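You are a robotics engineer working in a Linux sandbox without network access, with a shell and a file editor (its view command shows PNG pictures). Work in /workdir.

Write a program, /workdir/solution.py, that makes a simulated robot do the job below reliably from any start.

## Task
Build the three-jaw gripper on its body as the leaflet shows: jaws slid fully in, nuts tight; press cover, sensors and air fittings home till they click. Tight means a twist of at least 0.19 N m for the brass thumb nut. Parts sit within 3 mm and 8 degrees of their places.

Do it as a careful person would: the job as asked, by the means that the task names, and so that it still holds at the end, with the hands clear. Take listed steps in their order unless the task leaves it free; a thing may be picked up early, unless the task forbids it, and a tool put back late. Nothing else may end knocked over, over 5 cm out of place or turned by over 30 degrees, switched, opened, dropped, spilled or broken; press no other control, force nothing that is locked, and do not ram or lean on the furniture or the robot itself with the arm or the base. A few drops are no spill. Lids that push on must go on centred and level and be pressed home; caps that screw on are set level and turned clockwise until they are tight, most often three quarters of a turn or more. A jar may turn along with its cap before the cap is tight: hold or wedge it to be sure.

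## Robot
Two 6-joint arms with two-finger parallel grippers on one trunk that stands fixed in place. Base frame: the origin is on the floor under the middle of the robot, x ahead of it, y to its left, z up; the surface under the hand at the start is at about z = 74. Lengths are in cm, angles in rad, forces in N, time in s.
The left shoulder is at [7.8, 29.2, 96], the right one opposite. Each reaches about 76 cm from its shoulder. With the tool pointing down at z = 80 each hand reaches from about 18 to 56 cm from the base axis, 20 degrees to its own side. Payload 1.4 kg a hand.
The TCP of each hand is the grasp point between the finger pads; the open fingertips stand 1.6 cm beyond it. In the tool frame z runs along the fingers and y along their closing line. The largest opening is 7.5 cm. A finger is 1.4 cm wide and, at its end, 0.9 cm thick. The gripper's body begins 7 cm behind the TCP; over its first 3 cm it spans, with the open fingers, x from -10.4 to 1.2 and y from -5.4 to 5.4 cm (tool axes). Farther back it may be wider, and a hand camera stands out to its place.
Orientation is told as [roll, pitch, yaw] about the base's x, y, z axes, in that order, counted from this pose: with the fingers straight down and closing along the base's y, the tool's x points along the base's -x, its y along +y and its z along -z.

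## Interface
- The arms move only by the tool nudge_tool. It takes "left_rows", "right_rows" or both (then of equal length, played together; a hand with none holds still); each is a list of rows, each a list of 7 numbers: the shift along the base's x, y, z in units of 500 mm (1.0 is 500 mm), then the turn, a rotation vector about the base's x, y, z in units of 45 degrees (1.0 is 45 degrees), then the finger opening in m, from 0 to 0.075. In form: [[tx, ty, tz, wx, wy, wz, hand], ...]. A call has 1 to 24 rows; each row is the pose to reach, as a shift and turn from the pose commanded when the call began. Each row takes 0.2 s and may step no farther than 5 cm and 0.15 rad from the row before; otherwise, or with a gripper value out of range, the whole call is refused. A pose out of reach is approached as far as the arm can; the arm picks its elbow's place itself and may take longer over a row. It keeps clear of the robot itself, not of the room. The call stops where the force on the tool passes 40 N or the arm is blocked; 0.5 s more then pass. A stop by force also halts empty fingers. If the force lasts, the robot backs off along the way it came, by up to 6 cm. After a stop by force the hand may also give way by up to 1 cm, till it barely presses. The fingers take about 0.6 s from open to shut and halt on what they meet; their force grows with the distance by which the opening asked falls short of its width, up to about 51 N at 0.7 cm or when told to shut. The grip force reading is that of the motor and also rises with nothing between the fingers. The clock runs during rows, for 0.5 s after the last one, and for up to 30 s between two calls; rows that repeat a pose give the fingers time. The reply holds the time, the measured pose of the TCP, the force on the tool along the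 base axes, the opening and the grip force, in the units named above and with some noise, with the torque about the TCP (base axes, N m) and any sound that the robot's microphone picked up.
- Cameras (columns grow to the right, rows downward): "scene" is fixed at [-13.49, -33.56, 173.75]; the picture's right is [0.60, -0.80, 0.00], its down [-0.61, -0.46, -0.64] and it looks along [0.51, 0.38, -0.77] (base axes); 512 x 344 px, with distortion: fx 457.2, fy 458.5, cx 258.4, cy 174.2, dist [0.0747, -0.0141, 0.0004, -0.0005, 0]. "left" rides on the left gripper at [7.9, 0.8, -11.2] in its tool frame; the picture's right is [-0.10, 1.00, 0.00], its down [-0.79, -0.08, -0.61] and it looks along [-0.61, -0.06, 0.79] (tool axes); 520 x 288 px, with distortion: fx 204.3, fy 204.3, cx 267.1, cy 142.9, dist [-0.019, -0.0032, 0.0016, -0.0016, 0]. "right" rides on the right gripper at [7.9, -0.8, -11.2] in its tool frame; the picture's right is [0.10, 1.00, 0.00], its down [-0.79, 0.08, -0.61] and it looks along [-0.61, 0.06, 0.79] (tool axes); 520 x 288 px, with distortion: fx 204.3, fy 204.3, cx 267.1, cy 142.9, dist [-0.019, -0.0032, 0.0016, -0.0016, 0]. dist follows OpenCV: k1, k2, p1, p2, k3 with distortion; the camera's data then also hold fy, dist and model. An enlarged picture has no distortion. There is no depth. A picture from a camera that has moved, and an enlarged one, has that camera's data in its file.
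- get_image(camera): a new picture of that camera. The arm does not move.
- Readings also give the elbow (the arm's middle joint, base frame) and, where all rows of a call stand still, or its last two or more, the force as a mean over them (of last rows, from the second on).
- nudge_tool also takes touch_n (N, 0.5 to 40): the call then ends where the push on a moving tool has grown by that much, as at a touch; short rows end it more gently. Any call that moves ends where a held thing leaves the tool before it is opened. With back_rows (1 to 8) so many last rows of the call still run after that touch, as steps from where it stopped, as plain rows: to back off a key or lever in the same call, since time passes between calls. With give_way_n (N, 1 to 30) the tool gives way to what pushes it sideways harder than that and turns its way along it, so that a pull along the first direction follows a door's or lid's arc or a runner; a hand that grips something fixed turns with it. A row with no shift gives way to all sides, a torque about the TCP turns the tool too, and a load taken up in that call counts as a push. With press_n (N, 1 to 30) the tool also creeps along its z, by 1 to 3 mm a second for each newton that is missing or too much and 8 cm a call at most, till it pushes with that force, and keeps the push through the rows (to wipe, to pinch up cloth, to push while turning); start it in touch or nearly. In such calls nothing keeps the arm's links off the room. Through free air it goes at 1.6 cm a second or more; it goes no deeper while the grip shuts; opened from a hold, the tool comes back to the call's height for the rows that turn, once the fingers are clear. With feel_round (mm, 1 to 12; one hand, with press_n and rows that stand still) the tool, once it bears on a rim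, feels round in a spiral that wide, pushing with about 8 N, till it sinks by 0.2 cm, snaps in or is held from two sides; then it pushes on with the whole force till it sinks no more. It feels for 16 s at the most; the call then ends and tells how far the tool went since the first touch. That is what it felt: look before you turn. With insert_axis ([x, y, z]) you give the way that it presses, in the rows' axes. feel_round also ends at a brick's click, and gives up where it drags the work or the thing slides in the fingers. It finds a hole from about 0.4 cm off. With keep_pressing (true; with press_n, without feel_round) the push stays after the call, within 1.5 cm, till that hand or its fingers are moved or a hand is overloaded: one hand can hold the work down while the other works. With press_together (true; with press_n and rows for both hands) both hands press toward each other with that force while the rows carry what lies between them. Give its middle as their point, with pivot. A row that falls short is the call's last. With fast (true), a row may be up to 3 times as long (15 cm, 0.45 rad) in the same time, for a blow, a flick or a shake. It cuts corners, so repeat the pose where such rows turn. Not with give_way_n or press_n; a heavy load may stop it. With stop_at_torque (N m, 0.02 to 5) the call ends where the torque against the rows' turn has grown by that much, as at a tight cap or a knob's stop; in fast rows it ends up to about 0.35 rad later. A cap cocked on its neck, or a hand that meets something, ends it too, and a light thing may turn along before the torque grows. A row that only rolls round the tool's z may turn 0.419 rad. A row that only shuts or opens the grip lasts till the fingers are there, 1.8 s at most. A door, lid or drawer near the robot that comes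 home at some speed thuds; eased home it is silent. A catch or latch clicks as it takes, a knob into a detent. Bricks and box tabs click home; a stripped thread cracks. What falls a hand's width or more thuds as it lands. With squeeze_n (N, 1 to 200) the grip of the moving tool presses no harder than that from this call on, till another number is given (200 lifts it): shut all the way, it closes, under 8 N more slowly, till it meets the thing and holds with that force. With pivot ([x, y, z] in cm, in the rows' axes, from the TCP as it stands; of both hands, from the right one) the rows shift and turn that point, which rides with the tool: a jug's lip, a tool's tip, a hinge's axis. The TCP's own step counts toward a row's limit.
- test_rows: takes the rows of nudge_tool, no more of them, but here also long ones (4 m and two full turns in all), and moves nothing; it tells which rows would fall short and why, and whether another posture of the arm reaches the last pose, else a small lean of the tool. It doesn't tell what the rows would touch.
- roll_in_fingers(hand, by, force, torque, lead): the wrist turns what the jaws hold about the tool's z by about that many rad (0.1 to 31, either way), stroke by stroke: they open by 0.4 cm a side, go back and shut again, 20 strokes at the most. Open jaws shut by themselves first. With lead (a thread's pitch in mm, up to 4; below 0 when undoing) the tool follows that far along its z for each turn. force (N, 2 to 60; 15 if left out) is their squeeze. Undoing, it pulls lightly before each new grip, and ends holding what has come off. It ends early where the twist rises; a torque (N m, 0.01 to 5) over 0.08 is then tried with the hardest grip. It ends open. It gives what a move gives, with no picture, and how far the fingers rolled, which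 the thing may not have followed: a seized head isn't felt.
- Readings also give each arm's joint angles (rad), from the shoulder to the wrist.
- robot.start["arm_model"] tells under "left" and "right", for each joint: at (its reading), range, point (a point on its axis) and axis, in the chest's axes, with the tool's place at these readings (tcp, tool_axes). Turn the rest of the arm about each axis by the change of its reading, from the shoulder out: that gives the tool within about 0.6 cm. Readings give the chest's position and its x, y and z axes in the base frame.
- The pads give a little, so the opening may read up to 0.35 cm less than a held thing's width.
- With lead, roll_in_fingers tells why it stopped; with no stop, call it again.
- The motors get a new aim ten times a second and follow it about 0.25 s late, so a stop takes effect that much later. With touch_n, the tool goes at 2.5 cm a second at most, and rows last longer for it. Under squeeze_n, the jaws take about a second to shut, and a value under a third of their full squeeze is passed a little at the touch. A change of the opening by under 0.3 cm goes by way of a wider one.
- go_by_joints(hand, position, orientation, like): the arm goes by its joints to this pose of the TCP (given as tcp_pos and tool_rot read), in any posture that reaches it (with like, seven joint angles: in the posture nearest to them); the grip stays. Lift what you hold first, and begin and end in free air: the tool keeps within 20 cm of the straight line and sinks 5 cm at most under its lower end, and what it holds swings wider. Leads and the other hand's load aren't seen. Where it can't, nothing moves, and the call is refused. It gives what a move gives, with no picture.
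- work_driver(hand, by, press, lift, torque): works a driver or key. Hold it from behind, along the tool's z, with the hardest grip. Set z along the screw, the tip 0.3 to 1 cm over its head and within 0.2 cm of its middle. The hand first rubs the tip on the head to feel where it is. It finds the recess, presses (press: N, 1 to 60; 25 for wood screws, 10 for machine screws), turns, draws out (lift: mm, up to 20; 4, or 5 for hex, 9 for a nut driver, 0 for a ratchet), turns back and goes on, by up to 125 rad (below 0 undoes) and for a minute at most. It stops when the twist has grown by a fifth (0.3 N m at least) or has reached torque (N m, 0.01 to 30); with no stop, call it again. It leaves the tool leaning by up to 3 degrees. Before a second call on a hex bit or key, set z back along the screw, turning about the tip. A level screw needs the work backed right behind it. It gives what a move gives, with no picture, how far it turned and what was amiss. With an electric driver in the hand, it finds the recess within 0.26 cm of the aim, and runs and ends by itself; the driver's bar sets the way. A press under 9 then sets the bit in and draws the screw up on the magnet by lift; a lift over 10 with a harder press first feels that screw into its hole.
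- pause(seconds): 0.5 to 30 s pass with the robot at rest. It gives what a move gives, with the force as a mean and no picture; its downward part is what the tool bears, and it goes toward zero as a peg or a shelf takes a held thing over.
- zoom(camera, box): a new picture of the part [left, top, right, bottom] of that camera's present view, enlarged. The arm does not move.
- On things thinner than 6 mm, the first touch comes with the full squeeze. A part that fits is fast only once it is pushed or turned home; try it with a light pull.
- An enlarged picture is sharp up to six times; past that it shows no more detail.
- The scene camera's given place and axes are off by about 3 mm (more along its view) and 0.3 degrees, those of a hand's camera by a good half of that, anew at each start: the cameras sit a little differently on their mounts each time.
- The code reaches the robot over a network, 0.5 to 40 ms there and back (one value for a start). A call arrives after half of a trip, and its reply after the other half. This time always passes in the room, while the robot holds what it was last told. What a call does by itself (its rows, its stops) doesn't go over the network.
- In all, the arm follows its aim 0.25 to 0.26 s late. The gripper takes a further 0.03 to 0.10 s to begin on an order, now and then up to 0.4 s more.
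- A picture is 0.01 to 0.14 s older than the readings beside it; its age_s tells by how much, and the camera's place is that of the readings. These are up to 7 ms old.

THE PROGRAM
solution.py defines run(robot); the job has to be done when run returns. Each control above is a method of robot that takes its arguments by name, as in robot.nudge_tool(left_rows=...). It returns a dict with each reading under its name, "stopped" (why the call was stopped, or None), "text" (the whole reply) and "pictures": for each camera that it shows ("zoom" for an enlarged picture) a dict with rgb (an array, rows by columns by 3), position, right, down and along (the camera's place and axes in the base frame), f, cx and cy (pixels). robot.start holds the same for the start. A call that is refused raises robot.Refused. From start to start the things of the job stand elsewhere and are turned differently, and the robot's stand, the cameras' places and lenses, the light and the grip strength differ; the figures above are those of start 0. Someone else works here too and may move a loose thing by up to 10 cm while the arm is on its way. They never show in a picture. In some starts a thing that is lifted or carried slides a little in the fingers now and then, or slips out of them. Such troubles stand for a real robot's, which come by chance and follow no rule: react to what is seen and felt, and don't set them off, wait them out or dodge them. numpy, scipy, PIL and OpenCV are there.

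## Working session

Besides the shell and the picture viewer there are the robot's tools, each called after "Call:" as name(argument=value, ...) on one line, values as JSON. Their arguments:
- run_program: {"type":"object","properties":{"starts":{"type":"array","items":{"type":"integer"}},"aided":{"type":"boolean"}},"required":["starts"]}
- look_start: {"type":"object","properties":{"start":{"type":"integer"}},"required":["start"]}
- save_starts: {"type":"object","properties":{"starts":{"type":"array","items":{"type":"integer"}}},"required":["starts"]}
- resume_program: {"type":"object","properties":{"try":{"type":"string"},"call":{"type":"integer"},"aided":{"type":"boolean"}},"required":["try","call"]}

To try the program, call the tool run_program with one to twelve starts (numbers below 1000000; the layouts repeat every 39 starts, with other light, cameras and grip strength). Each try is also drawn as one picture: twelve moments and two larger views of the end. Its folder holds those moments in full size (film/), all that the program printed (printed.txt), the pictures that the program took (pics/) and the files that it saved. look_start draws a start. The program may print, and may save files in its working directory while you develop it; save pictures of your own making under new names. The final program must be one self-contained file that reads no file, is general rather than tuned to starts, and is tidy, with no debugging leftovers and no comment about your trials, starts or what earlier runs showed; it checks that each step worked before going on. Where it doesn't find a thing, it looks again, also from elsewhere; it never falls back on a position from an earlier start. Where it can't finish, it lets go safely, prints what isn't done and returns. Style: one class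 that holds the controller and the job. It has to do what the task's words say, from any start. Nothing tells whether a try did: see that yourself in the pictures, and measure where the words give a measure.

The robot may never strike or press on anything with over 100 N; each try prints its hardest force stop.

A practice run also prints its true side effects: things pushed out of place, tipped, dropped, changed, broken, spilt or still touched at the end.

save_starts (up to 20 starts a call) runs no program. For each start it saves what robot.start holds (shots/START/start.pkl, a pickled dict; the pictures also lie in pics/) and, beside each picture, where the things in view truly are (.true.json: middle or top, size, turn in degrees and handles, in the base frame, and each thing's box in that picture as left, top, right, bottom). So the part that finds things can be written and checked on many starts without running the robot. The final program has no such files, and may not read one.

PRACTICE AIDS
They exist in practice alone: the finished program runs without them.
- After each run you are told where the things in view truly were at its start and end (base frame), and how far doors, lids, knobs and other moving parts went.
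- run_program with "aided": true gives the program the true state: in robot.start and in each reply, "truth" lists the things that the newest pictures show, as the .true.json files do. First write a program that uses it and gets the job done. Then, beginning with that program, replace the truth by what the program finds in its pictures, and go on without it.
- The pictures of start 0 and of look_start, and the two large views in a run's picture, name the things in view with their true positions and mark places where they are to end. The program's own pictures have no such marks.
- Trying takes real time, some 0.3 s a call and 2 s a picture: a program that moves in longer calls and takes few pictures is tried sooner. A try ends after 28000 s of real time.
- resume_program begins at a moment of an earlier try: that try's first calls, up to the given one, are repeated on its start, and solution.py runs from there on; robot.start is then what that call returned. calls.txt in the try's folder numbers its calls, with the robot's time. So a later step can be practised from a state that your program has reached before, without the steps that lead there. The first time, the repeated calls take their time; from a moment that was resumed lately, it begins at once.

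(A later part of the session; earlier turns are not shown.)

```bash
cd /workdir; cat src/f_map.py
```

```text
    # ---- keeping track of the loose parts

    def colours(self, view):
        tone = table_tone(view, self.things())
        if tone is not None:
            self.table[view.name] = tone
        return colour_maps(view, self.table.get(view.name, np.array([0.08, -0.25, 4.9])))

    def inspect(self, arm, colour, place, expected=None):
        """Enlarges a place and tells which part of this colour is there, as this camera has it, or None.

        A part that is expected there may be told by its edges alone."""
        view = self.look(arm, place[None], 3.6 if colour in ("grey", "orange", "blue") else 2.6)
        things = self.things(expected)
        likeness, known = self.colours(view)[colour], open_ground(view, colour, things)
        near = sorted(blobs(view, likeness * known, 0.6), key=lambda blob: norm(blob[1] - place))[:2]
        found = [identify(view, likeness, known, colour, uv, 0.3 * span, self.floor, things)
                 for uv, spot, span in near if norm(spot - place) < 4.5]
        alike = paint(view, [(p.kind.shape, p.T) for p in self.built], [colour])
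        found = [part for part in found if part and part.score > (0.33 if colour == "grey" or part.rest else 0.27)
                 and in_sight(view, apply(part.T, part.kind.shape.points), things) > (0.45 if part.rest else 0.12)
                 and alike[paint(view, [(part.kind.shape, part.T)], [colour]) > 0].mean() < 0.4
                 and distance(apply(part.T, part.kind.shape.middle)[None, None], [(BODY, self.body)])[0] > -0.2]
        if expected and not any(part.kind is expected.kind for part in found):
            T, support = follow(view, expected, 0.3, things)
            self.log("by edges", expected.kind.name, support)
            if support > 0.62 and in_sight(view, apply(T, expected.kind.shape.points), things) > 0.4:
                found.append(Rec(kind=expected.kind, T=T, rest=-1, score=support))
        found = [part for part in found if expected and part.kind is expected.kind] or found
        self.show(view, "inspect", [(p.kind.shape, p.T) for p in found], [(p.kind.name, p.rest, round(p.score, 2)) for p in found])
        return min(found, key=lambda part: norm(part.T[:2, 3] - place[:2]), default=None)

    def enter(self, part):
        """Puts a part on the list of loose ones, in place of any that it overlaps."""
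        middle = apply(part.T, part.kind.shape.middle)
        same = [p for p in self.loose if norm((apply(p.T, p.kind.shape.middle) - middle)[:2])
                < (1.9 if p.kind.colour == part.kind.colour else 0.8)]
        self.loose = [p for p in self.loose if p not in same] + [part]
        return part

    def scan(self, arm):
        """Takes a wide picture, drops the parts that are gone and looks closely at what is new."""
        view = self.look(arm)
        maps = self.colours(view)
        for part in list(self.loose):
            shape, colour = part.kind.shape, part.kind.colour
            mine = paint(view, [(shape, part.T)], [colour]) > 0
            others = paint(view, view.covers + self.things(part)) > 0
            if mine.sum() > 60 and inside(view, pixels(view, apply(part.T, shape.points))).all():
                if others[mine].mean() < 0.2 and maps[colour][mine & ~others].mean() < 0.12:
                    self.loose.remove(part)
        for colour, likeness in maps.items():
            known = open_ground(view, colour, self.things())
            known *= 1 - grown(paint(view, [(p.kind.shape, p.T) for p in self.loose
                                            if colour in p.kind.shape.colours]), 5)
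            for _, place, _ in blobs(view, likeness * known, 2.5 if colour == "grey" else 0.8):
                if norm(place[:2] - view.T[:2, 3]) < 1.7 * (view.T[2, 3] - TABLE) + 4:
                    part = self.inspect(arm, colour, place)
                    if part:
                        self.enter(part)
        self.show(view, "scan", [(p.kind.shape, p.T) for p in self.loose], len(self.loose))

    def missing(self, kind):
        return kind.count - sum(part.kind is kind for part in self.built + self.loose)

    def survey(self, kinds, shift=0.0):
        """Looks over the table, place by place, till none of these kinds is missing."""
        x = self.body[0, 3] + shift
        places = [(-14, 12), (10, 12), (-14, 36), (8, 36), (-22, 24), (18, 26), (-4, 48)]
        for arm in sorted(self.arms, key=lambda a: a.parked):
            side = np.sign(arm.base[1])
            for dx, y in places:
                if not any(self.missing(kind) > 0 for kind in kinds):
                    return
                poses, joints = self.viewpoints(arm, np.array([max(x + dx, 24), side * (y + shift), TABLE]), 31,
                                                (-0.4, -0.2, 0, 0.2, 0.4, 0.6))
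                if len(poses) and self.visit(arm, poses[np.argmin(0.5 * np.abs(joints[:, 5]) - poses[:, 2, 0])]):
                    self.scan(arm)

    def mark_field(self):
        """Notes the area that the things stand in. Only there is the table known to be."""
        corners = [apply(T, shape.points)[:, :2] for shape, T in self.things() if shape is not STAND]
        self.field = cv2.convexHull(np.vstack(corners).astype(np.float32))

    # ---- planning grips

    def grips(self, kind):
        """Poses of the tool in the part's frame, with the widths to pinch and how little each is liked."""
        poses, widths, dislike = [], [], []
        for point, width, turns, pitches in kind.holds:
            turns = turns or ([0.0] if kind.axial else np.arange(0, 2 * np.pi, np.pi / 12))
            for pitch in np.radians(pitches):
                these = tool_at(np.array(point), leaning(np.array(turns), pitch), PAD)
                these = these[distance(apply(these, hand_points(width + 0.4)), [(kind.shape, np.eye(4))]) > -0.12]
                poses += list(these)
                widths += [width] * len(these)
                dislike += [min(2.5 * (pitch - 0.25) ** 2, 2.5 + 0.2 * abs(pitch))] * len(these)
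        return Rec(poses=np.array(poses), widths=np.array(widths), dislike=np.array(dislike))

    def options(self, kind, grips, places, spare, part=None, now=None, slack=0.0):
        """For each arm and grip, the cost and the tool's pose of the best way to hold the part at its places.

        The first place is where the fingers open or shut, the others lie on the way there. It costs to come near
        other things or the end of the arm's reach, and to have something between the camera and the part."""
        things, loose = self.things(part), [(p.kind.shape, p.T) for p in self.loose if p is not part]
        spins = about(2, np.radians(np.arange(0, 360, 360 if not kind.axial else 10 if len(grips.poses) > 1 else 2)))
        poses = np.array(places)[:, None, None] @ spins[None, None] @ grips.poses[None, :, None]
        level = np.abs(poses[0, ..., 2, 1]) < 0.3
        reach = np.array([backward(arm, poses)[1].min(0) for arm in self.arms]) + slack / 5
        tried = level & (reach.max(0) > 0.08) & (apply(poses[0], CAMERA)[..., 2] > TABLE + 1.5)
        room, berth, sight = np.full((3, *tried.shape), -1.0)
        for width in np.unique(grips.widths):
            these = tried & (grips.widths == width)[:, None]
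            if these.any():
                gaps = [self.clearance(None, P[these], width + spare, things, 1.5) for P in poses]
                room[these] = slack + np.min(gaps, 0)
                hand = hand_points(round(width + spare, 1))
                berth[these] = np.min([distance(apply(P[these], hand), loose, 2.5) for P in poses[[0, -2]]], 0)
                pad, eye = apply(poses[0][these], PAD)[:, None], apply(poses[0][these], CAMERA)[:, None]
                rays = [pad + np.linspace(0.14, 0.8, 10)[:, None] * (eye + up * UP - pad) for up in (0, 5)]
                sight[these] = distance(np.hstack(rays), things, 1.0)
        cost = (0.15 / np.maximum(room, 0.02) + 0.8 / np.maximum(berth, 0.2) - 0.3 + 5 * poses[0, ..., 2, 1] ** 2
                + 2 * np.clip(0.6 - sight, 0, 1) + 0.08 / np.maximum(reach - 0.05, 0.01)
                + np.where((room > 0.02) & (reach > 0.08), 0, np.inf))
        for k, arm in enumerate(self.arms):
            for X in arm.shunned:
                apart = norm((poses[0] - X)[..., :3, 3], axis=2) / 6 + norm((poses[0] - X)[..., :3, :3], axis=(2, 3))
                cost[k] += 4 * np.maximum(1 - apart, 0)
        if now:
            cost += 0.2 * norm(poses[0, ..., :3, :3] - now.take[:3, :3], axis=(2, 3))
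            cost[[arm is not now.arm for arm in self.arms]] += 1
        best = cost.argmin(2)
        return cost.min(2), poses[0][np.arange(len(grips.poses)), best]

    def spots(self, kind, rests, but=None, falls=((0.0, 0.0),)):
        """Free places on the table where a part can be set down in these rests, to be gripped anew.

        Where the hand cannot get low enough, the part is let go from a height and at a tilt out of falls."""
        places = np.array([(x, y, TABLE + 1) for x in range(24, 60, 2) for y in range(-36, 37, 2)
                           if cv2.pointPolygonTest(self.field, (x, y), True) > -0.5])
        merit = np.minimum(distance(places[:, None], self.things(but), 9.0), 0.7 * (places[:, 0] - 17))
        far = np.array([norm(places[:, :2] - base[:2], axis=1) for base in ARM_BASE.values()])
        both = merit - 0.4 * np.maximum(far.max(0) - 46, 0)
        chosen = {both.argmax(), np.where(norm(places - places[both.argmax()], axis=1) > 8, both, -99).argmax()}
        chosen |= {(merit - 0.2 * np.abs(reach - 40)).argmax() for reach in far}
        spots = []
        for place, rest, (height, share) in product([places[k] for k in chosen if merit[k] > 4], rests, falls):
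            for yaw in [0] if kind.axial and abs(rest[2, 2]) > 0.99 and not share else np.arange(8) * np.pi / 4:
                T = pose((*(place - apply(about(2, yaw) @ rest, kind.shape.middle))[:2], TABLE), yaw * UP)
                spots += [Rec(kind=kind, seat=None, T=T @ rest, way=rise(T @ release),
                              price=2 * height + 4 * share + (rest[2, 2] < 0.99))
                          for release in releases(kind, rest, height, share)]
        return spots

    def plan(self, parts, goals, now=None):
        """The first leg of the cheapest way to bring one of the parts to one of the goals, or None.

        If one grip won't do, the way leads over free spots. With `now`, the plan under way, its pose is preferred."""
        kind, but = parts[0].kind, parts[0]
        grips = self.grips(kind)
        slack = 0.15 if now else 0.0
        takes = [self.options(kind, grips, rise(part.T), 1.2, part, now, slack) for part in parts]
        if not any(np.isfinite(cost).any() for cost, _ in takes):
            return None
        ends = [Rec(goal=goal, put=self.options(kind, grips, goal.way, 0.9, but if now else None, None, slack),
                    onward=goal.price) for goal in goals]
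        upright, fallen, regrips = kind.rests[:1], kind.rests[1:], {}
        for rests, falls, enough in (([], [], 4), (upright, [(0, 0)], 12),
                                     (upright, [(1, 0), (1, 0.35), (0.8, 0.7)], 15),
                                     (fallen, [(0, 0), (1, 0)], 25), (fallen, [(1, 0.55)], 0)):
            for spot in self.spots(kind, rests, but, falls):
                put, key = self.options(kind, grips, spot.way, 1.2, but), spot.T.tobytes()
                if np.isfinite(put[0]).any():
                    regrips[key] = regrips.get(key) or self.options(kind, grips, rise(spot.T), 1.2, but)
                    ends.append(Rec(goal=spot, put=put, take=regrips[key], onward=np.inf))
            for _ in range(4):
                onward = np.min([end.put[0] + end.onward for end in ends], 0) + grips.dislike
                for end in ends[len(goals):]:
                    end.onward = (end.take[0] + onward).min() + end.goal.price + 2.5
            cost = np.array([[take[0] + end.put[0] + grips.dislike + end.onward for end in ends] for take in takes])
            if now or cost.min() < enough:
                break
        p, e, a, g = np.unravel_index(cost.argmin(), cost.shape)
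        if np.isfinite(cost.min()):
            return Rec(cost=cost.min(), arm=self.arms[a], part=parts[p], goal=ends[e].goal, width=grips.widths[g],
                       take=takes[p][1][a, g], put=ends[e].put[1][a, g])
        return None

    # ---- taking

    def vantage(self, arm, part, hover, used):
        """The hovering pose, or else another, from which the camera looks down on all of the part. Poses near the
        used ones are avoided."""
        middle, whole = apply(part.T, part.kind.shape.middle), self.cameras[arm.hand]
        points = (apply(part.T, part.kind.shape.points) - middle) * 1.2 + middle
        points, things = points[::len(points) // 40 + 1], self.things(part)
        others = [X for away, aside in ((19, 0), (23, 0), (23, 7 * np.sign(40 - middle[0])), (30, 0))
                  for X in self.viewpoints(arm, middle + (aside, 0, 0), away, (-0.4, -0.1, 0.2, 0.45, 0.7))[0]]

        def merit(X):
            view = Rec(T=X @ arm.mount, K=whole.K, size=whole.size, covers=[(fingers(round(arm.opening, 1)), X)])
            shown, ray = in_sight(view, points, things, 12), unit(view.T[:3, 3] - middle)
            alike = max([norm(ray - unit(apply(P, CAMERA) - middle)) < 0.35 for P in used], default=0)
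            return (min(shown, 0.85) - 1.5 * max(0.66 - ray[2], ray[2] - 0.96, 0) - 0.4 * alike + 0.08 * (X is hover)
                    - 0.02 * norm(X[:3, :3] - hover[:3, :3]) - 0.012 * max(norm(view.T[:3, 3] - middle) - 23, 0))

        return max([hover, *others], key=merit)

    def find_again(self, arm, part, hover):
        """Looks at a listed part from close by, from up to three sides. Returns it as it lies now."""
        kind, used = part.kind, []
        for _ in range(3):
            used.append(self.vantage(arm, part, hover, used))
            if not self.visit(arm, used[-1]):
                continue
            self.scan(arm)
            near = [(norm(apply(p.T, kind.shape.middle) - apply(part.T, kind.shape.middle)), p)
                    for p in self.loose if p.kind is kind]
            away, listed = min(near, key=lambda pair: pair[0], default=(np.inf, None))
            if away < 12:
                part = listed
                self.loose.remove(listed)
            seen = self.inspect(arm, kind.colour, apply(part.T, kind.shape.middle), part)
            if seen and self.enter(seen).kind is kind:
                for other in [p for p in self.loose if p is not seen and norm(p.T[:2, 3] - seen.T[:2, 3]) < 7]:
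                    again = self.inspect(arm, other.kind.colour, apply(other.T, other.kind.shape.middle), other)
                    if again and again.kind is other.kind and norm(again.T[:3, 3] - other.T[:3, 3]) < 1.5:
                        other.T = again.T
                return seen
        raise Trouble(f"the {kind.name} is no longer where it was")

    def over(self, plan, gap):
        """The plan's gripping pose, lifted till the fingers' pads are this far over the part."""
        top = apply(plan.part.T, plan.part.kind.shape.points)[:, 2].max()
        return lift(max(gap, top + gap - apply(plan.take, PAD)[2])) @ plan.take

    def approach(self, plan):
        """Looks at the plan's part again and brings the hand over it. Returns the plan that then holds."""
        for _ in range(3):
            arm, kind = plan.arm, plan.part.kind
            self.grip(arm, plan.width + 1.2)
            part = self.find_again(arm, plan.part, self.over(plan, 4.0))
            plan = self.plan([part], [plan.goal], plan)
            if plan is None:
                raise Trouble(f"the {kind.name} cannot be gripped as planned")
            if plan.arm is arm:
                room = self.clearance(None, np.array(rise(plan.take)), plan.width + 1.2, self.things(part)).min()
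                arm.opening, hover = min(plan.width + np.clip(0.6 + room, 1.2, 2.2), 7.5), self.over(plan, 4.0)
                away = twist(inv(arm.tool) @ hover)
                (self.move if norm(away[:3]) < 3.5 and norm(away[3:]) < 0.5 else self.travel)(arm, hover)
                if self.reaches(arm, plan.take):
                    return plan
                arm.shunned.append(plan.take)
                raise Trouble(f"the robot's stand is in the way to the {kind.name}")
        raise Trouble(f"no steady view of the {kind.name}")

    def refit(self, arm, part, slack):
        """The pose of a part that lies between or before the open fingers, as the hand's camera now has it."""
        view = self.look(arm, apply(part.T, part.kind.shape.points), 0.5)
        T, support = follow(view, part, slack, self.things(part))
        self.show(view, "between", [(part.kind.shape, T)], support, T[:3, 3] - part.T[:3, 3], twist(inv(part.T) @ T)[3:])
        if support < 0.3:
            self.loose = [p for p in self.loose if p is not part]
            raise Trouble(f"the {part.kind.name} has been moved")
        return T

    def close_on(self, plan):
        """Comes down round the plan's part, aiming anew on the way, and shuts the fingers on it."""
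        arm, part, kind = plan.arm, plan.part, plan.part.kind
        pinch = apply(inv(part.T) @ plan.take, PAD)
        self.move(arm, self.over(plan, 1.3), speed=6)
        part.T = self.refit(arm, part, 0.3)
        aim = tool_at(apply(part.T, pinch), plan.take, PAD)
        aside = pose((aim[:3, 3] - plan.take[:3, 3]) * (1, 1, 0))
        self.move(arm, aside @ forward(arm, arm.aim), lift(0.5) @ aim, speed=5)
        self.reach(arm, aim)
        held = inv(arm.tool) @ self.refit(arm, part, 0.1)
        self.pinch(arm, plan.width, kind)
        held = pose((0, -apply(held, pinch)[1], 0)) @ righted(held, pinch, held[:3, 2] * (1, 0, 1))
        arm.held = Rec(kind=kind, T=held, width=plan.width, pinch=pinch, doubt=0.0)

    def pinch(self, arm, width, kind):
        self.grip(arm, 0, 2, squeeze_n=200)
        self.log("gripped", kind.name, arm.hand, arm.width, width, "pitch", np.degrees(np.arcsin(-arm.tool[2, 0])))
        if not -0.45 < arm.width - width < 0.2:
            raise Trouble(f"the fingers did not close on the {kind.name}")

    def take(self, plan):
        """Grips the plan's part and lifts it. Returns the plan that it came to."""
        try:
            plan = self.approach(plan)
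            self.close_on(plan)
        except self.faults:
            plan.arm.shunned.append(plan.take)
            raise
        self.loose.remove(plan.part)
        self.move(plan.arm, lift(5) @ plan.take)
        return plan

    def measure_held(self, arm):
        """Finds the part between the fingers afresh, searching more widely where it is not found as it was.

        It counts as tilted in them only where that fits clearly better."""
        held = arm.held
        if not self.still_held(arm):
            raise Trouble(f"the {held.kind.name} has slipped out of the fingers")
        grip = pose(held.pinch, np.arctan2(-held.T[1, 0], held.T[1, 1]) * UP)
        shape, last = mesh(placed(held.kind.shape.solids, inv(grip))), arm.tool @ held.T @ grip
        firm, free = np.array([(0.2, 0.1, 0.2, 0.003, 0.004, 0.06), (0.3, 0.15, 0.3, 0.01, 0.08, 0.1)])
        others, found = self.things(), []

        def merit(fit):
            return fit[1] - (abs((inv(arm.tool) @ fit[0])[1, 3]) > 0.4)

        for margin, drops, tilts, spins in ((0.6, [0], (0, -0.12, 0.12), [0]),
                                            (1.6, [0], np.arange(-0.75, 0.8, 0.15), (0, -0.3, 0.3)),
                                            (2.8, (0.8, 1.6, 2.4, 3.2), np.arange(-0.4, 0.5, 0.2), [0])):
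            view = self.look(arm, apply(last, shape.points), margin)
            view.covers = view.covers[:1]
            turned = [lift(-drop) @ last @ about(1, tilt) @ about(2, spin)
                      for drop, tilt, spin in product(drops, tilts, spins if held.kind is JAW else [0])]
            reach = 30 if any(drops) else 50 + 40 * margin
            guesses = slide(view, shape, turned, reach, others, keep=int(2 + 2 * margin))
            fits = [track(view, shape, T, free, others, (10, 7, 4, 3, 2)) for T in [last] + guesses]
            tilted = polish(view, shape, max(fits, key=merit)[0], free, others)
            slid = righted(tilted[0], np.zeros(3), last[:3, 2])
            straight = max([polish(view, shape, T, firm, others) for T in (last, slid)], key=merit)
            found.append(tilted if merit(tilted) > merit(straight) + 0.06 else straight)
            T, _ = best = max(found, key=merit)
            self.show(view, "held", [(shape, found[-1][0])], found[-1][1], tilted[1], twist(inv(last) @ found[-1][0]), (inv(arm.tool) @ found[-1][0])[:3, 3])
            if merit(best) > (0.48 if norm(T[:3, 3] - last[:3, 3]) < 0.6 else 0.7):
                break
        if merit(best) < 0.33:
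            held.doubt = 3.2
            raise Trouble(f"the {held.kind.name} is not recognised in the fingers")
        held.T = inv(arm.tool) @ T @ inv(grip)
        if norm(apply(held.T, held.pinch) - PAD) > 1.3:
            held.doubt = 0.8
            raise Trouble(f"the {held.kind.name} has slid in the fingers")

    def holding_at(self, arm, place):
        """The tool's pose that brings the held part to a place; a round part keeps its turn."""
        now = forward(arm, arm.aim) @ arm.held.T
        if arm.held.kind.axial:
            place = pose(place[:3, 3] - now[:3, 3]) @ righted(now, np.zeros(3), place[:3, 2])
        return place @ inv(arm.held.T)

    def carry(self, arm, *places, **options):
        poses = [self.holding_at(arm, place) for place in places]
        if backward(arm, np.array(poses))[1].min() < 0.01:
            raise Trouble(f"the {arm.held.kind.name} is held so that its place is out of reach")
        self.move(arm, *poses, **options)

    def off(self, arm, place, point=(0, 0, 0)):
        """How far a point of the held part is from where it is to be, along the place's axes."""
        return apply(inv(place) @ arm.tool @ arm.held.T, np.array(point, float)) - point

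    def bring(self, arm, goals):
        """Carries the held part to just over the goal that suits its grip best. Returns that goal."""
        held, k = arm.held, self.arms.index(arm)
        grip = Rec(poses=inv(held.T)[None], widths=np.array([held.width]))
        ways = [(*[x[k, 0] for x in self.options(held.kind, grip, goal.way, 0.7, slack=0.2)], goal) for goal in goals]
        cost, put, goal = min(ways, key=lambda way: way[0] + way[2].price, default=(np.inf, None, None))
        self.log("bring", cost, goal and goal.way[0][:3, 3])
        if not np.isfinite(cost):
            raise Trouble(f"the {held.kind.name} is held so that it cannot be put in")
        self.travel(arm, goal.way[-1] @ inv(goal.way[0]) @ put)
        return goal

    def relax(self, arm):
        """Aims the joints where they are, so that the hand no longer pushes on anything."""
        self.move(arm, arm.tool)

    def let_go(self, arm, spare=0.9, away=4.5):
        """Opens the fingers and lifts the hand off."""
        width, arm.held = arm.held.width if arm.held else arm.width, None
        self.grip(arm, width + spare, 2)
        self.move(arm, lift(away / 2) @ arm.tool, raised(arm, arm.tool, away), speed=5)

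    def set_down(self, arm, spot):
        self.scan(arm)
        if distance(apply(spot.way[0], spot.kind.shape.points)[None], self.things())[0] < 1.5:
            raise Trouble("something has been put on the free spot")
        doubt = arm.held.doubt
        self.settle(arm, self.holding_at(arm, lift(0.7 + doubt) @ spot.way[0]))
        for depth in np.arange(0.3 - doubt, 1.2, 0.4):
            self.carry(arm, lift(-depth) @ spot.way[0], speed=1.5)
            self.log("set down", (arm.tool @ arm.held.T)[:3, 3] - spot.way[0][:3, 3], arm.force)
            if (arm.tool @ arm.held.T)[2, 3] - spot.way[0][2, 3] > 0.35 + 0.1 * doubt - depth:
                break
        self.relax(arm)
        self.enter(Rec(kind=spot.kind, T=spot.T))
        self.let_go(arm, 1.2)

    def drag(self, part, start, shift):
        """Sets one open fingertip down at a point on or beside a part, and draws it along. Returns the arm."""
        leans = np.ravel(np.array([0.2, 0.45, 0.7, 0.95, 1.15])[:, None] * (1, -1))
        turns = (about(2, np.arange(24) * np.pi / 12)[:, None] @ about(0, leans) @ DOWN).reshape(-1, 4, 4)
        across = turns[:, :3, 1]
        poses = pose(start - apply(turns, TIP) + 4.2 * np.sign(across[:, 2:]) * across) @ turns
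        way = pose([(*share * shift[:2], height) for share, height in ((0, 5), (0, 1), (0.5, 1), (1, 1), (1, 5))])
        room = np.min([self.clearance(None, P @ poses, 7.5, self.things(part)) for P in way], 0)
        reach = np.array([backward(arm, way[:, None] @ poses)[1].min(0) for arm in self.arms])
        merit = np.minimum(np.minimum(room - 0.2, 10 * (reach - 0.1)), 1.5) * (1 + np.abs(across @ unit(shift)))
        a, k = np.unravel_index(merit.argmax(), merit.shape)
        self.log("drag", part.kind.name, start, shift, a, room[k], reach[a, k], across[k])
        if merit[a, k] <= 0:
            raise Trouble(f"the {part.kind.name} is out of the fingers' reach")
        arm = self.arms[a]
        arm.opening = 7.5
        self.travel(arm, lift(4) @ poses[k])
        self.settle(arm, lift(2) @ poses[k])
        X = pose(apply(self.refit(arm, part, 0.3) - part.T, part.kind.shape.middle) * (1, 1, 0)) @ poses[k]
        self.settle(arm, lift(1.4) @ X, 0.7)
        for P in (X, pose(shift) @ X):
            self.move(arm, P, speed=2, force=-2 * UP)
            self.log("dragged", arm.tool[:3, 3] - P[:3, 3], arm.force)
        self.move(arm, lift(1.5) @ arm.tool, lift(5) @ arm.tool, speed=4)
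        return arm

    def pull_clear(self, part):
        """Drags a part that cannot be gripped where it is toward the arms and away from other things."""
        shape, middle = part.kind.shape, apply(part.T, part.kind.shape.middle)
        arm = min(self.arms, key=lambda arm: norm(middle - arm.base))
        part = self.find_again(arm, part, arm.home)
        points, middle = apply(part.T, shape.points), apply(part.T, shape.middle)
        ways = apply(about(2, np.arange(24) * np.pi / 12), (1.0, 0, 0))
        starts = middle - ways * (((middle - points) @ ways.T).max(0) + 0.7)[:, None]
        starts[:, 2], things = min(points[:, 2].max(), points[:, 2].min() + 1.4), self.things(part)
        rooms = np.array([distance(points + (far * ways + 0.5 * UP)[:, None], things, 4.0) for far in (0, 1.5, 3, 6)])
        blocked = (rooms.min(0) < min(rooms[0, 0] - 0.1, 0.5)) | (distance(starts[:, None], things) < 0.9)
        far = np.min([norm((middle + 6 * ways - base)[:, :2], axis=1) for base in ARM_BASE.values()], 0)
        outside = [min(cv2.pointPolygonTest(self.field, end[:2].tolist(), True), 0) for end in middle + 6 * ways]
        k = np.argmax(rooms[-1] - np.maximum(far - 58, 0) - 10 * blocked + outside)
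        arm = self.drag(part, starts[k], 6.5 * ways[k])
        part.T = pose(6 * ways[k]) @ part.T
        self.find_again(arm, part, arm.tool)
        return arm

    def show(self, *a):
        pass

    def log(self, *a):
        pass
```

```bash
cd /workdir; cat src/h_job.py; cat src/b_parts.py | sed -n 35,102p
```

```text
    # ---- the steps

    def steps(self):
        """The leaflet's steps in their order, each as a list of goals.

        Entry is the height over its seat at which a part meets its hole or stud; it is let go at release."""
        def goals(kind, skill, seats, entry, release=0.0):
            way = [lift(h) for h in (release, (release + entry) / 2, entry + 0.5, entry + 3)]
            if kind is JAW:
                way = pose([(0, 0, 0), (MOUTH / 2, 0, 0), (MOUTH, 0, 0), (MOUTH, 0, 3)])
            if kind is NUT:
                way[1] = way[0] @ about(2, -0.8)
            return [Rec(kind=kind, skill=skill, seat=seat, entry=entry, release=release, way=self.body @ seat @ way,
                        slot=k if kind.count == 3 else None, price=0.0, clicked=False, done=False)
                    for k, seat in enumerate(seats)]

        jaws = about(2, SLOTS) @ pose((STUD_RADIUS, 0, LEDGE))
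        return [goals(RING, self.lower_in, [lift(BORE_FLOOR)], BODY_TOP - BORE_FLOOR, 3.0),
                goals(PISTON, self.lower_in, [lift(BORE_FLOOR + 1.2)], BODY_TOP - BORE_FLOOR - 1.2, 0.15),
                goals(JAW, self.slide_in, jaws, 0.0),
                goals(COVER, self.press_in, [lift(BODY_TOP)], 1.16),
                goals(BLOCK, self.lower_in, jaws @ lift(1.4), STUD_TOP - 1.75),
                goals(SLEEVE, self.lower_in, jaws @ lift(2.83), STUD_TOP - 2.83, 0.4),
                goals(NUT, self.start_nut, jaws @ lift(5.03), STUD_TOP - 5.03, 0.6),
                goals(FITTING, self.press_in, pose([(PORT_X, y, PORT_TOP - 1.3) for y in FITTING_PORTS]), 1.3),
                goals(SENSOR, self.press_in, pose([(PORT_X, y, PORT_TOP - 1.3) for y in SENSOR_PORTS]), 1.3)]

    def still_held(self, arm):
        if arm.held and arm.width < min(arm.held.width - 0.45, 0.5 * arm.held.width):
            arm.held = None
        return arm.held is not None

    def put_in(self, arm, goal, again=False):
        """Does the goal's skill with the held part. If that fails, the part is taken out again."""
        try:
            if again:
                self.back_out(arm, goal)
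            goal.skill(arm, goal)
        except self.faults:
            arm.shunned.append(arm.tool)
            if self.still_held(arm):
                self.back_out(arm, goal)
            raise
        finally:
            if arm.held is None:
                self.built.append(Rec(kind=goal.kind, T=self.body @ goal.seat, goal=goal, tight=False))

    def deliver(self, kind, parts, goals):
        """Takes one of the parts and puts it in, or sets it down where it can be gripped better. Failing that,
        it frees a part that cannot be gripped, or else the goal. Returns the arm."""
        plan = self.plan(parts, goals) if parts and goals else None
        self.log("plan", kind.name, plan and (plan.cost, plan.arm.hand, plan.part.T[:3, 3], plan.goal.way[0][:3, 3]))
        if plan is None:
            stuck = [part for part in parts if self.effort(part) == np.inf]
            if stuck:
                return self.pull_clear(stuck[0])
            if parts and goals and goals[0].seat is not None:
                return self.move_away(min(self.loose, key=lambda part: norm((part.T - goals[0].way[0])[:3, 3])))
            raise Trouble(f"no {kind.name} is found that can be gripped and set down")
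        plan = self.take(plan)
        self.measure_held(plan.arm)
        if plan.goal.seat is None:
            self.set_down(plan.arm, self.bring(plan.arm, [plan.goal]))
        else:
            self.put_in(plan.arm, self.bring(plan.arm, goals))
        return plan.arm

    def move_away(self, part):
        return self.deliver(part.kind, [part], self.spots(part.kind, part.kind.rests[:2], part))

    def fetch(self, goals, attempt):
        """Delivers a part to one of the goals. It is sought anew if none is listed, or the list has often misled."""
        kind = goals[0].kind
        if attempt % 5 == 4:
            self.loose = [part for part in self.loose if part.kind is not kind]
        if not any(part.kind is kind for part in self.loose):
            self.survey([kind], 3.0 * (-1) ** attempt * (attempt % 3))
        return self.deliver(kind, [part for part in self.loose if part.kind is kind], goals)

    def effort(self, part):
        """The cost of the best grip on a loose part."""
        grips = self.grips(part.kind)
        return (self.options(part.kind, grips, rise(part.T), 1.2, part)[0] + grips.dislike).min()

    def shut_in(self, part, steps):
        """Whether a loose part will be hard to grip once all that goes before it is built."""
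        if norm(part.T[:2, 3] - self.body[:2, 3]) > 15:
            return False
        built, now = self.built, self.effort(part)
        self.built = [Rec(kind=goal.kind, T=self.body @ goal.seat)
                      for goals in steps[:KINDS.index(part.kind)] for goal in goals]
        later, self.built = self.effort(part), built
        self.log("shut in", part.kind.name, now, later) if later > 1.5 else None
        return later > now + 1.5

    def make_room(self, goals, steps):
        """Moves loose parts away from the body if they stand in the way to these goals, or before they are shut in."""
        way = apply(np.concatenate([goal.way for goal in goals]), goals[0].kind.shape.points)
        for _ in range(4):
            part = next((part for part in self.loose
                         if distance(way, [(part.kind.shape, part.T)]).min() < 1.8 or self.shut_in(part, steps)), None)
            try:
                if part is None:
                    return
                self.move_away(part)
            except self.faults as trouble:
                self.recover(trouble)

    def recover(self, trouble):
        """Frees both hands: what they hold goes to a free spot of the table."""
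        print(f"Trouble: {trouble}.")
        self.log("TROUBLE", trouble)
        for arm, attempt in product(self.arms, range(4)):
            try:
                if self.still_held(arm):
                    kind, as_held = arm.held.kind, arm.held.T[2, :3]
                    rests = (kind.rests[:1], kind.rests, resting(kind, as_held))[min(attempt, 2)]
                    self.set_down(arm, self.bring(arm, self.spots(kind, rests, None, [(0, 0), (1, 0)])))
                    arm.free = True
                elif not arm.parked and not arm.free:
                    self.relax(arm)
                    self.let_go(arm, 0.9 * (arm.opening == 0), np.clip(TRAVEL_HEIGHT - arm.tool[2, 3], 0.5, 5.0))
                    arm.free = True
                    self.scan(arm)
            except self.faults as more:
                print(f"Trouble: {more}.")
                self.log("TROUBLE in recovery", more)

    def do_step(self, goals):
        """Works at a step till all its goals are seen to be met, or it has gone wrong too often."""
        arm, troubles = None, 0
        for _ in range(8 + 8 * len(goals)):
            begun = [part for part in self.built if part.goal in goals and not part.goal.done]
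            try:
                if begun:
                    arm = self.finish(begun[0], arm)
                    begun[0].goal.done = arm is None
                else:
                    arm = self.fetch([goal for goal in goals if not goal.done], troubles)
            except self.faults as trouble:
                arm, troubles = None, troubles + 1
                self.recover(trouble)
            if all(goal.done for goal in goals):
                self.log("STEP DONE", goals[0].kind.name)
                return
        raise Trouble(f"the step with the {goals[0].kind.name} is not done, nor those after it")

    def work(self):
        try:
            self.prepare()
            self.survey(KINDS)
            self.mark_field()
            steps = self.steps()
            for goals in steps:
                self.make_room(goals, steps)
                self.do_step(goals)
            nuts = next(goals for goals in steps if goals[0].kind is NUT)
            for goal in nuts:
                goal.done = False
            self.do_step(nuts)
            print("The gripper is built.")
        except self.faults as trouble:
            self.recover(trouble)
            print(f"Not finished: {trouble}.")
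        for arm, _ in product(self.arms, range(2)):
            try:
                if not arm.parked:
                    self.park(arm)
            except self.faults as trouble:
                self.recover(trouble)


def run(robot):
    Assembly(robot).work()
    lathe([(1.8, 0), (2.0, 0.3), (2.0, 0.7), (1.32, 0.7), (1.32, 2.1), (0.59, 2.1), (0.59, 3.4)], sides=32)])
JAW = kind("jaw", 3, "grey", [
    box(-2.52, 1.24, -1.05, 1.05, 0, 0.6, nose=(0.27, 0.12)),
    box(-2.52, 1.24, -0.68, 0.68, 0.6, 1.26, nose=(0.2, 0.12)), box(-1.33, 1.23, -0.68, 0.68, 1.26, 1.75),
    lathe([(0.29, 1.75), (0.29, 5.8), (0.2, STUD_TOP)], sides=16)], False)
COVER = kind("cover", 1, "grey", [
    lathe([(2.3, 0), (2.3, 1.04), (2.22, 1.12), (1.89, 1.12), (1.89, 1.32), (1.81, 1.4)], sides=40)])
BLOCK = kind("block", 3, "blue", [
    box(-1.21, 2.19, -1.1, 1.1, 0.18, 1.36, "blue"), box(1.34, 2.19, -1.1, 1.1, 1.36, 2.31, "blue"),
    box(-1.21, 2.19, -1.1, -0.75, 0, 0.18, "blue"), box(-1.21, 2.19, 0.75, 1.1, 0, 0.18, "blue"),
    lathe([(0.34, 1.36), (0.34, 1.365), (0.33, 1.365), (0.33, 1.36)], "blue", sides=16, tube=True)], False)
SLEEVE = kind("sleeve", 3, "green", [
    lathe([(0.33, 0), (0.93, 0), (1, 0.07), (1, 2.13), (0.93, 2.2), (0.41, 2.2), (0.33, 2.12)], "green", tube=True)])
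NUT = kind("nut", 3, "brass", [
    lathe([(0.31, 0), (0.6, 0), (0.6, 0.41), (1.18, 0.41), (1.18, 1.4), (0.31, 1.4)], "brass", tube=True)])
FITTING = kind("fitting", 2, "blue", [
    lathe([(0.42, 0), (0.5, 0.08), (0.5, 1.3), (0.8, 1.3), (0.8, 2.12)]),
    lathe([(0.75, 2.12), (0.75, 3.9), (0.65, 4.0), (0.28, 4.0), (0.28, 3.5)], "blue")])
SENSOR = kind("sensor", 2, "orange", [
    lathe([(0.32, 0), (0.4, 0.08), (0.4, 1.28), (0.65, 1.28), (0.65, 2.1)]),
    lathe([(0.69, 2.1), (0.69, 4.53), (0.61, 4.61)], "orange"), lathe([(0.4, 4.61), (0.4, 5.32), (0.32, 5.4)])])
KINDS = (RING, PISTON, JAW, COVER, BLOCK, SLEEVE, NUT, FITTING, SENSOR)


def resting(kind, *downs):
    """The part's poses on a level surface, with each of these directions of its own pointing down."""
    turns = [about(0, np.pi) if down[2] == 1 else pose(turn=swing(unit(np.array(down, float)), -UP)) for down in downs]
    return [lift(-apply(T, kind.shape.points)[:, 2].min()) @ T for T in turns]


def releases(kind, rest, height, share):
    """Poses from which a part falls into a rest: this high, and tilted this share of the way to toppling."""
    bulk = kind.shape.hull[:, 3:6].prod(1)
    weight, points = apply(rest, bulk @ kind.shape.hull[:, :3] / bulk.sum()), apply(rest, kind.shape.points)
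    feet = (points - weight)[points[:, 2] < 0.12]
    tilts = share * np.arctan2(np.minimum(feet.max(0), -feet.min(0))[1::-1], weight[2])
    turns = [about(axis, sign * tilts[axis]) for axis, sign in ((1, -1), (1, 1), (0, -1), (0, 1)) if tilts[axis] > 0.12]
    turns = turns[:4 if not kind.axial else 1 if abs(rest[2, 2]) > 0.99 else 2] if share else [np.eye(4)]
    poses = [pose(weight) @ turn @ pose(-weight) @ rest for turn in turns]
    return [lift(height - apply(T, kind.shape.points)[:, 2].min()) @ T for T in poses]


RING.rests = resting(RING, -UP, (1, 0, 0))
PISTON.rests = resting(PISTON, -UP, (0.9, 0, 0.44))
JAW.rests = resting(JAW, -UP, (0, 1, 0.14), (0, -1, 0.14), (1, 0, 0), (-0.9, 0, 0.44))
COVER.rests = resting(COVER, -UP, (1, 0, 0))
BLOCK.rests = resting(BLOCK, -UP, (1, 0, 0), (-1, 0, 0), (0, 1, 0), (0, -1, 0), (-0.35, 0, 0.94))
SLEEVE.rests = resting(SLEEVE, -UP, (1, 0, 0))
NUT.rests = resting(NUT, -UP, (1, 0, 0), UP, (0.58, 0, -0.81))
FITTING.rests = resting(FITTING, -UP, (1, 0, 0.025))
SENSOR.rests = resting(SENSOR, -UP, (1, 0, 0))

# Where a part may be pinched: the pads' point on it, its width there, the turns about its axis (None: any) and the
# fingers' pitches in degrees. The steep ones serve to turn round and stand up a part that has fallen over.
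USUAL = (-45, -38, -32, -25, -15, -5, 5, 12, 18, 24, 30, 36, 42, 48, 53, 58, 63)
STEEP = (-144, -132, -120, -108, -95, -82, -70, -62, -54, 72, 84, 96, 108, 120, 132, 144)
FROM_BELOW = (-170, -155, 160, 175)
RING.holds = [((0, 0, 1.15), 3.9, None, USUAL[:7]), ((0.05, 0, 1.27), 3.9, None, (12, 18)),
              ((0.2, 0, 1.38), 3.9, None, (24, 30, 36, 42)), ((0, 0, 1.15), 3.9, None, (55, 63))]
PISTON.holds = [((0, 0, 2.95), 1.18, None, USUAL + STEEP[6:11]), ((0, 0, 1.75), 2.64, None, STEEP + USUAL[:2])]
JAW.holds = [((0, 0, 2.95), 0.6, None, USUAL), ((0, 0, 4.0), 0.6, None, STEEP + USUAL[:2] + USUAL[-2:])]
COVER.holds = [((0, 0, 0.95), 4.6, None, USUAL), ((-0.4, 0, 1.0), 4.6, None, (45, 48))]
BLOCK.holds = [((0.2, 0, 1.05), 2.2, (0, np.pi), USUAL), ((0.5, 0, 0.7), 2.2, (0, np.pi), STEEP + FROM_BELOW),
               ((0.49, 0, 1.05), 3.4, (np.pi / 2, -np.pi / 2), USUAL + STEEP)]
SLEEVE.holds = [((0, 0, 1.6), 2.0, None, USUAL), ((0, 0, 1.1), 2.0, None, STEEP)]
NUT.holds = [((0, 0, 1.05), 2.4, None, USUAL), ((0, 0, 0.75), 2.4, None, STEEP + FROM_BELOW)]
FITTING.holds = [((0, 0, 3.2), 1.5, None, USUAL + STEEP)]
SENSOR.holds = [((0, 0, 3.9), 1.38, None, USUAL + STEEP), ((0, 0, 2.7), 1.38, None, STEEP[1::2] + (48, -45))]
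```

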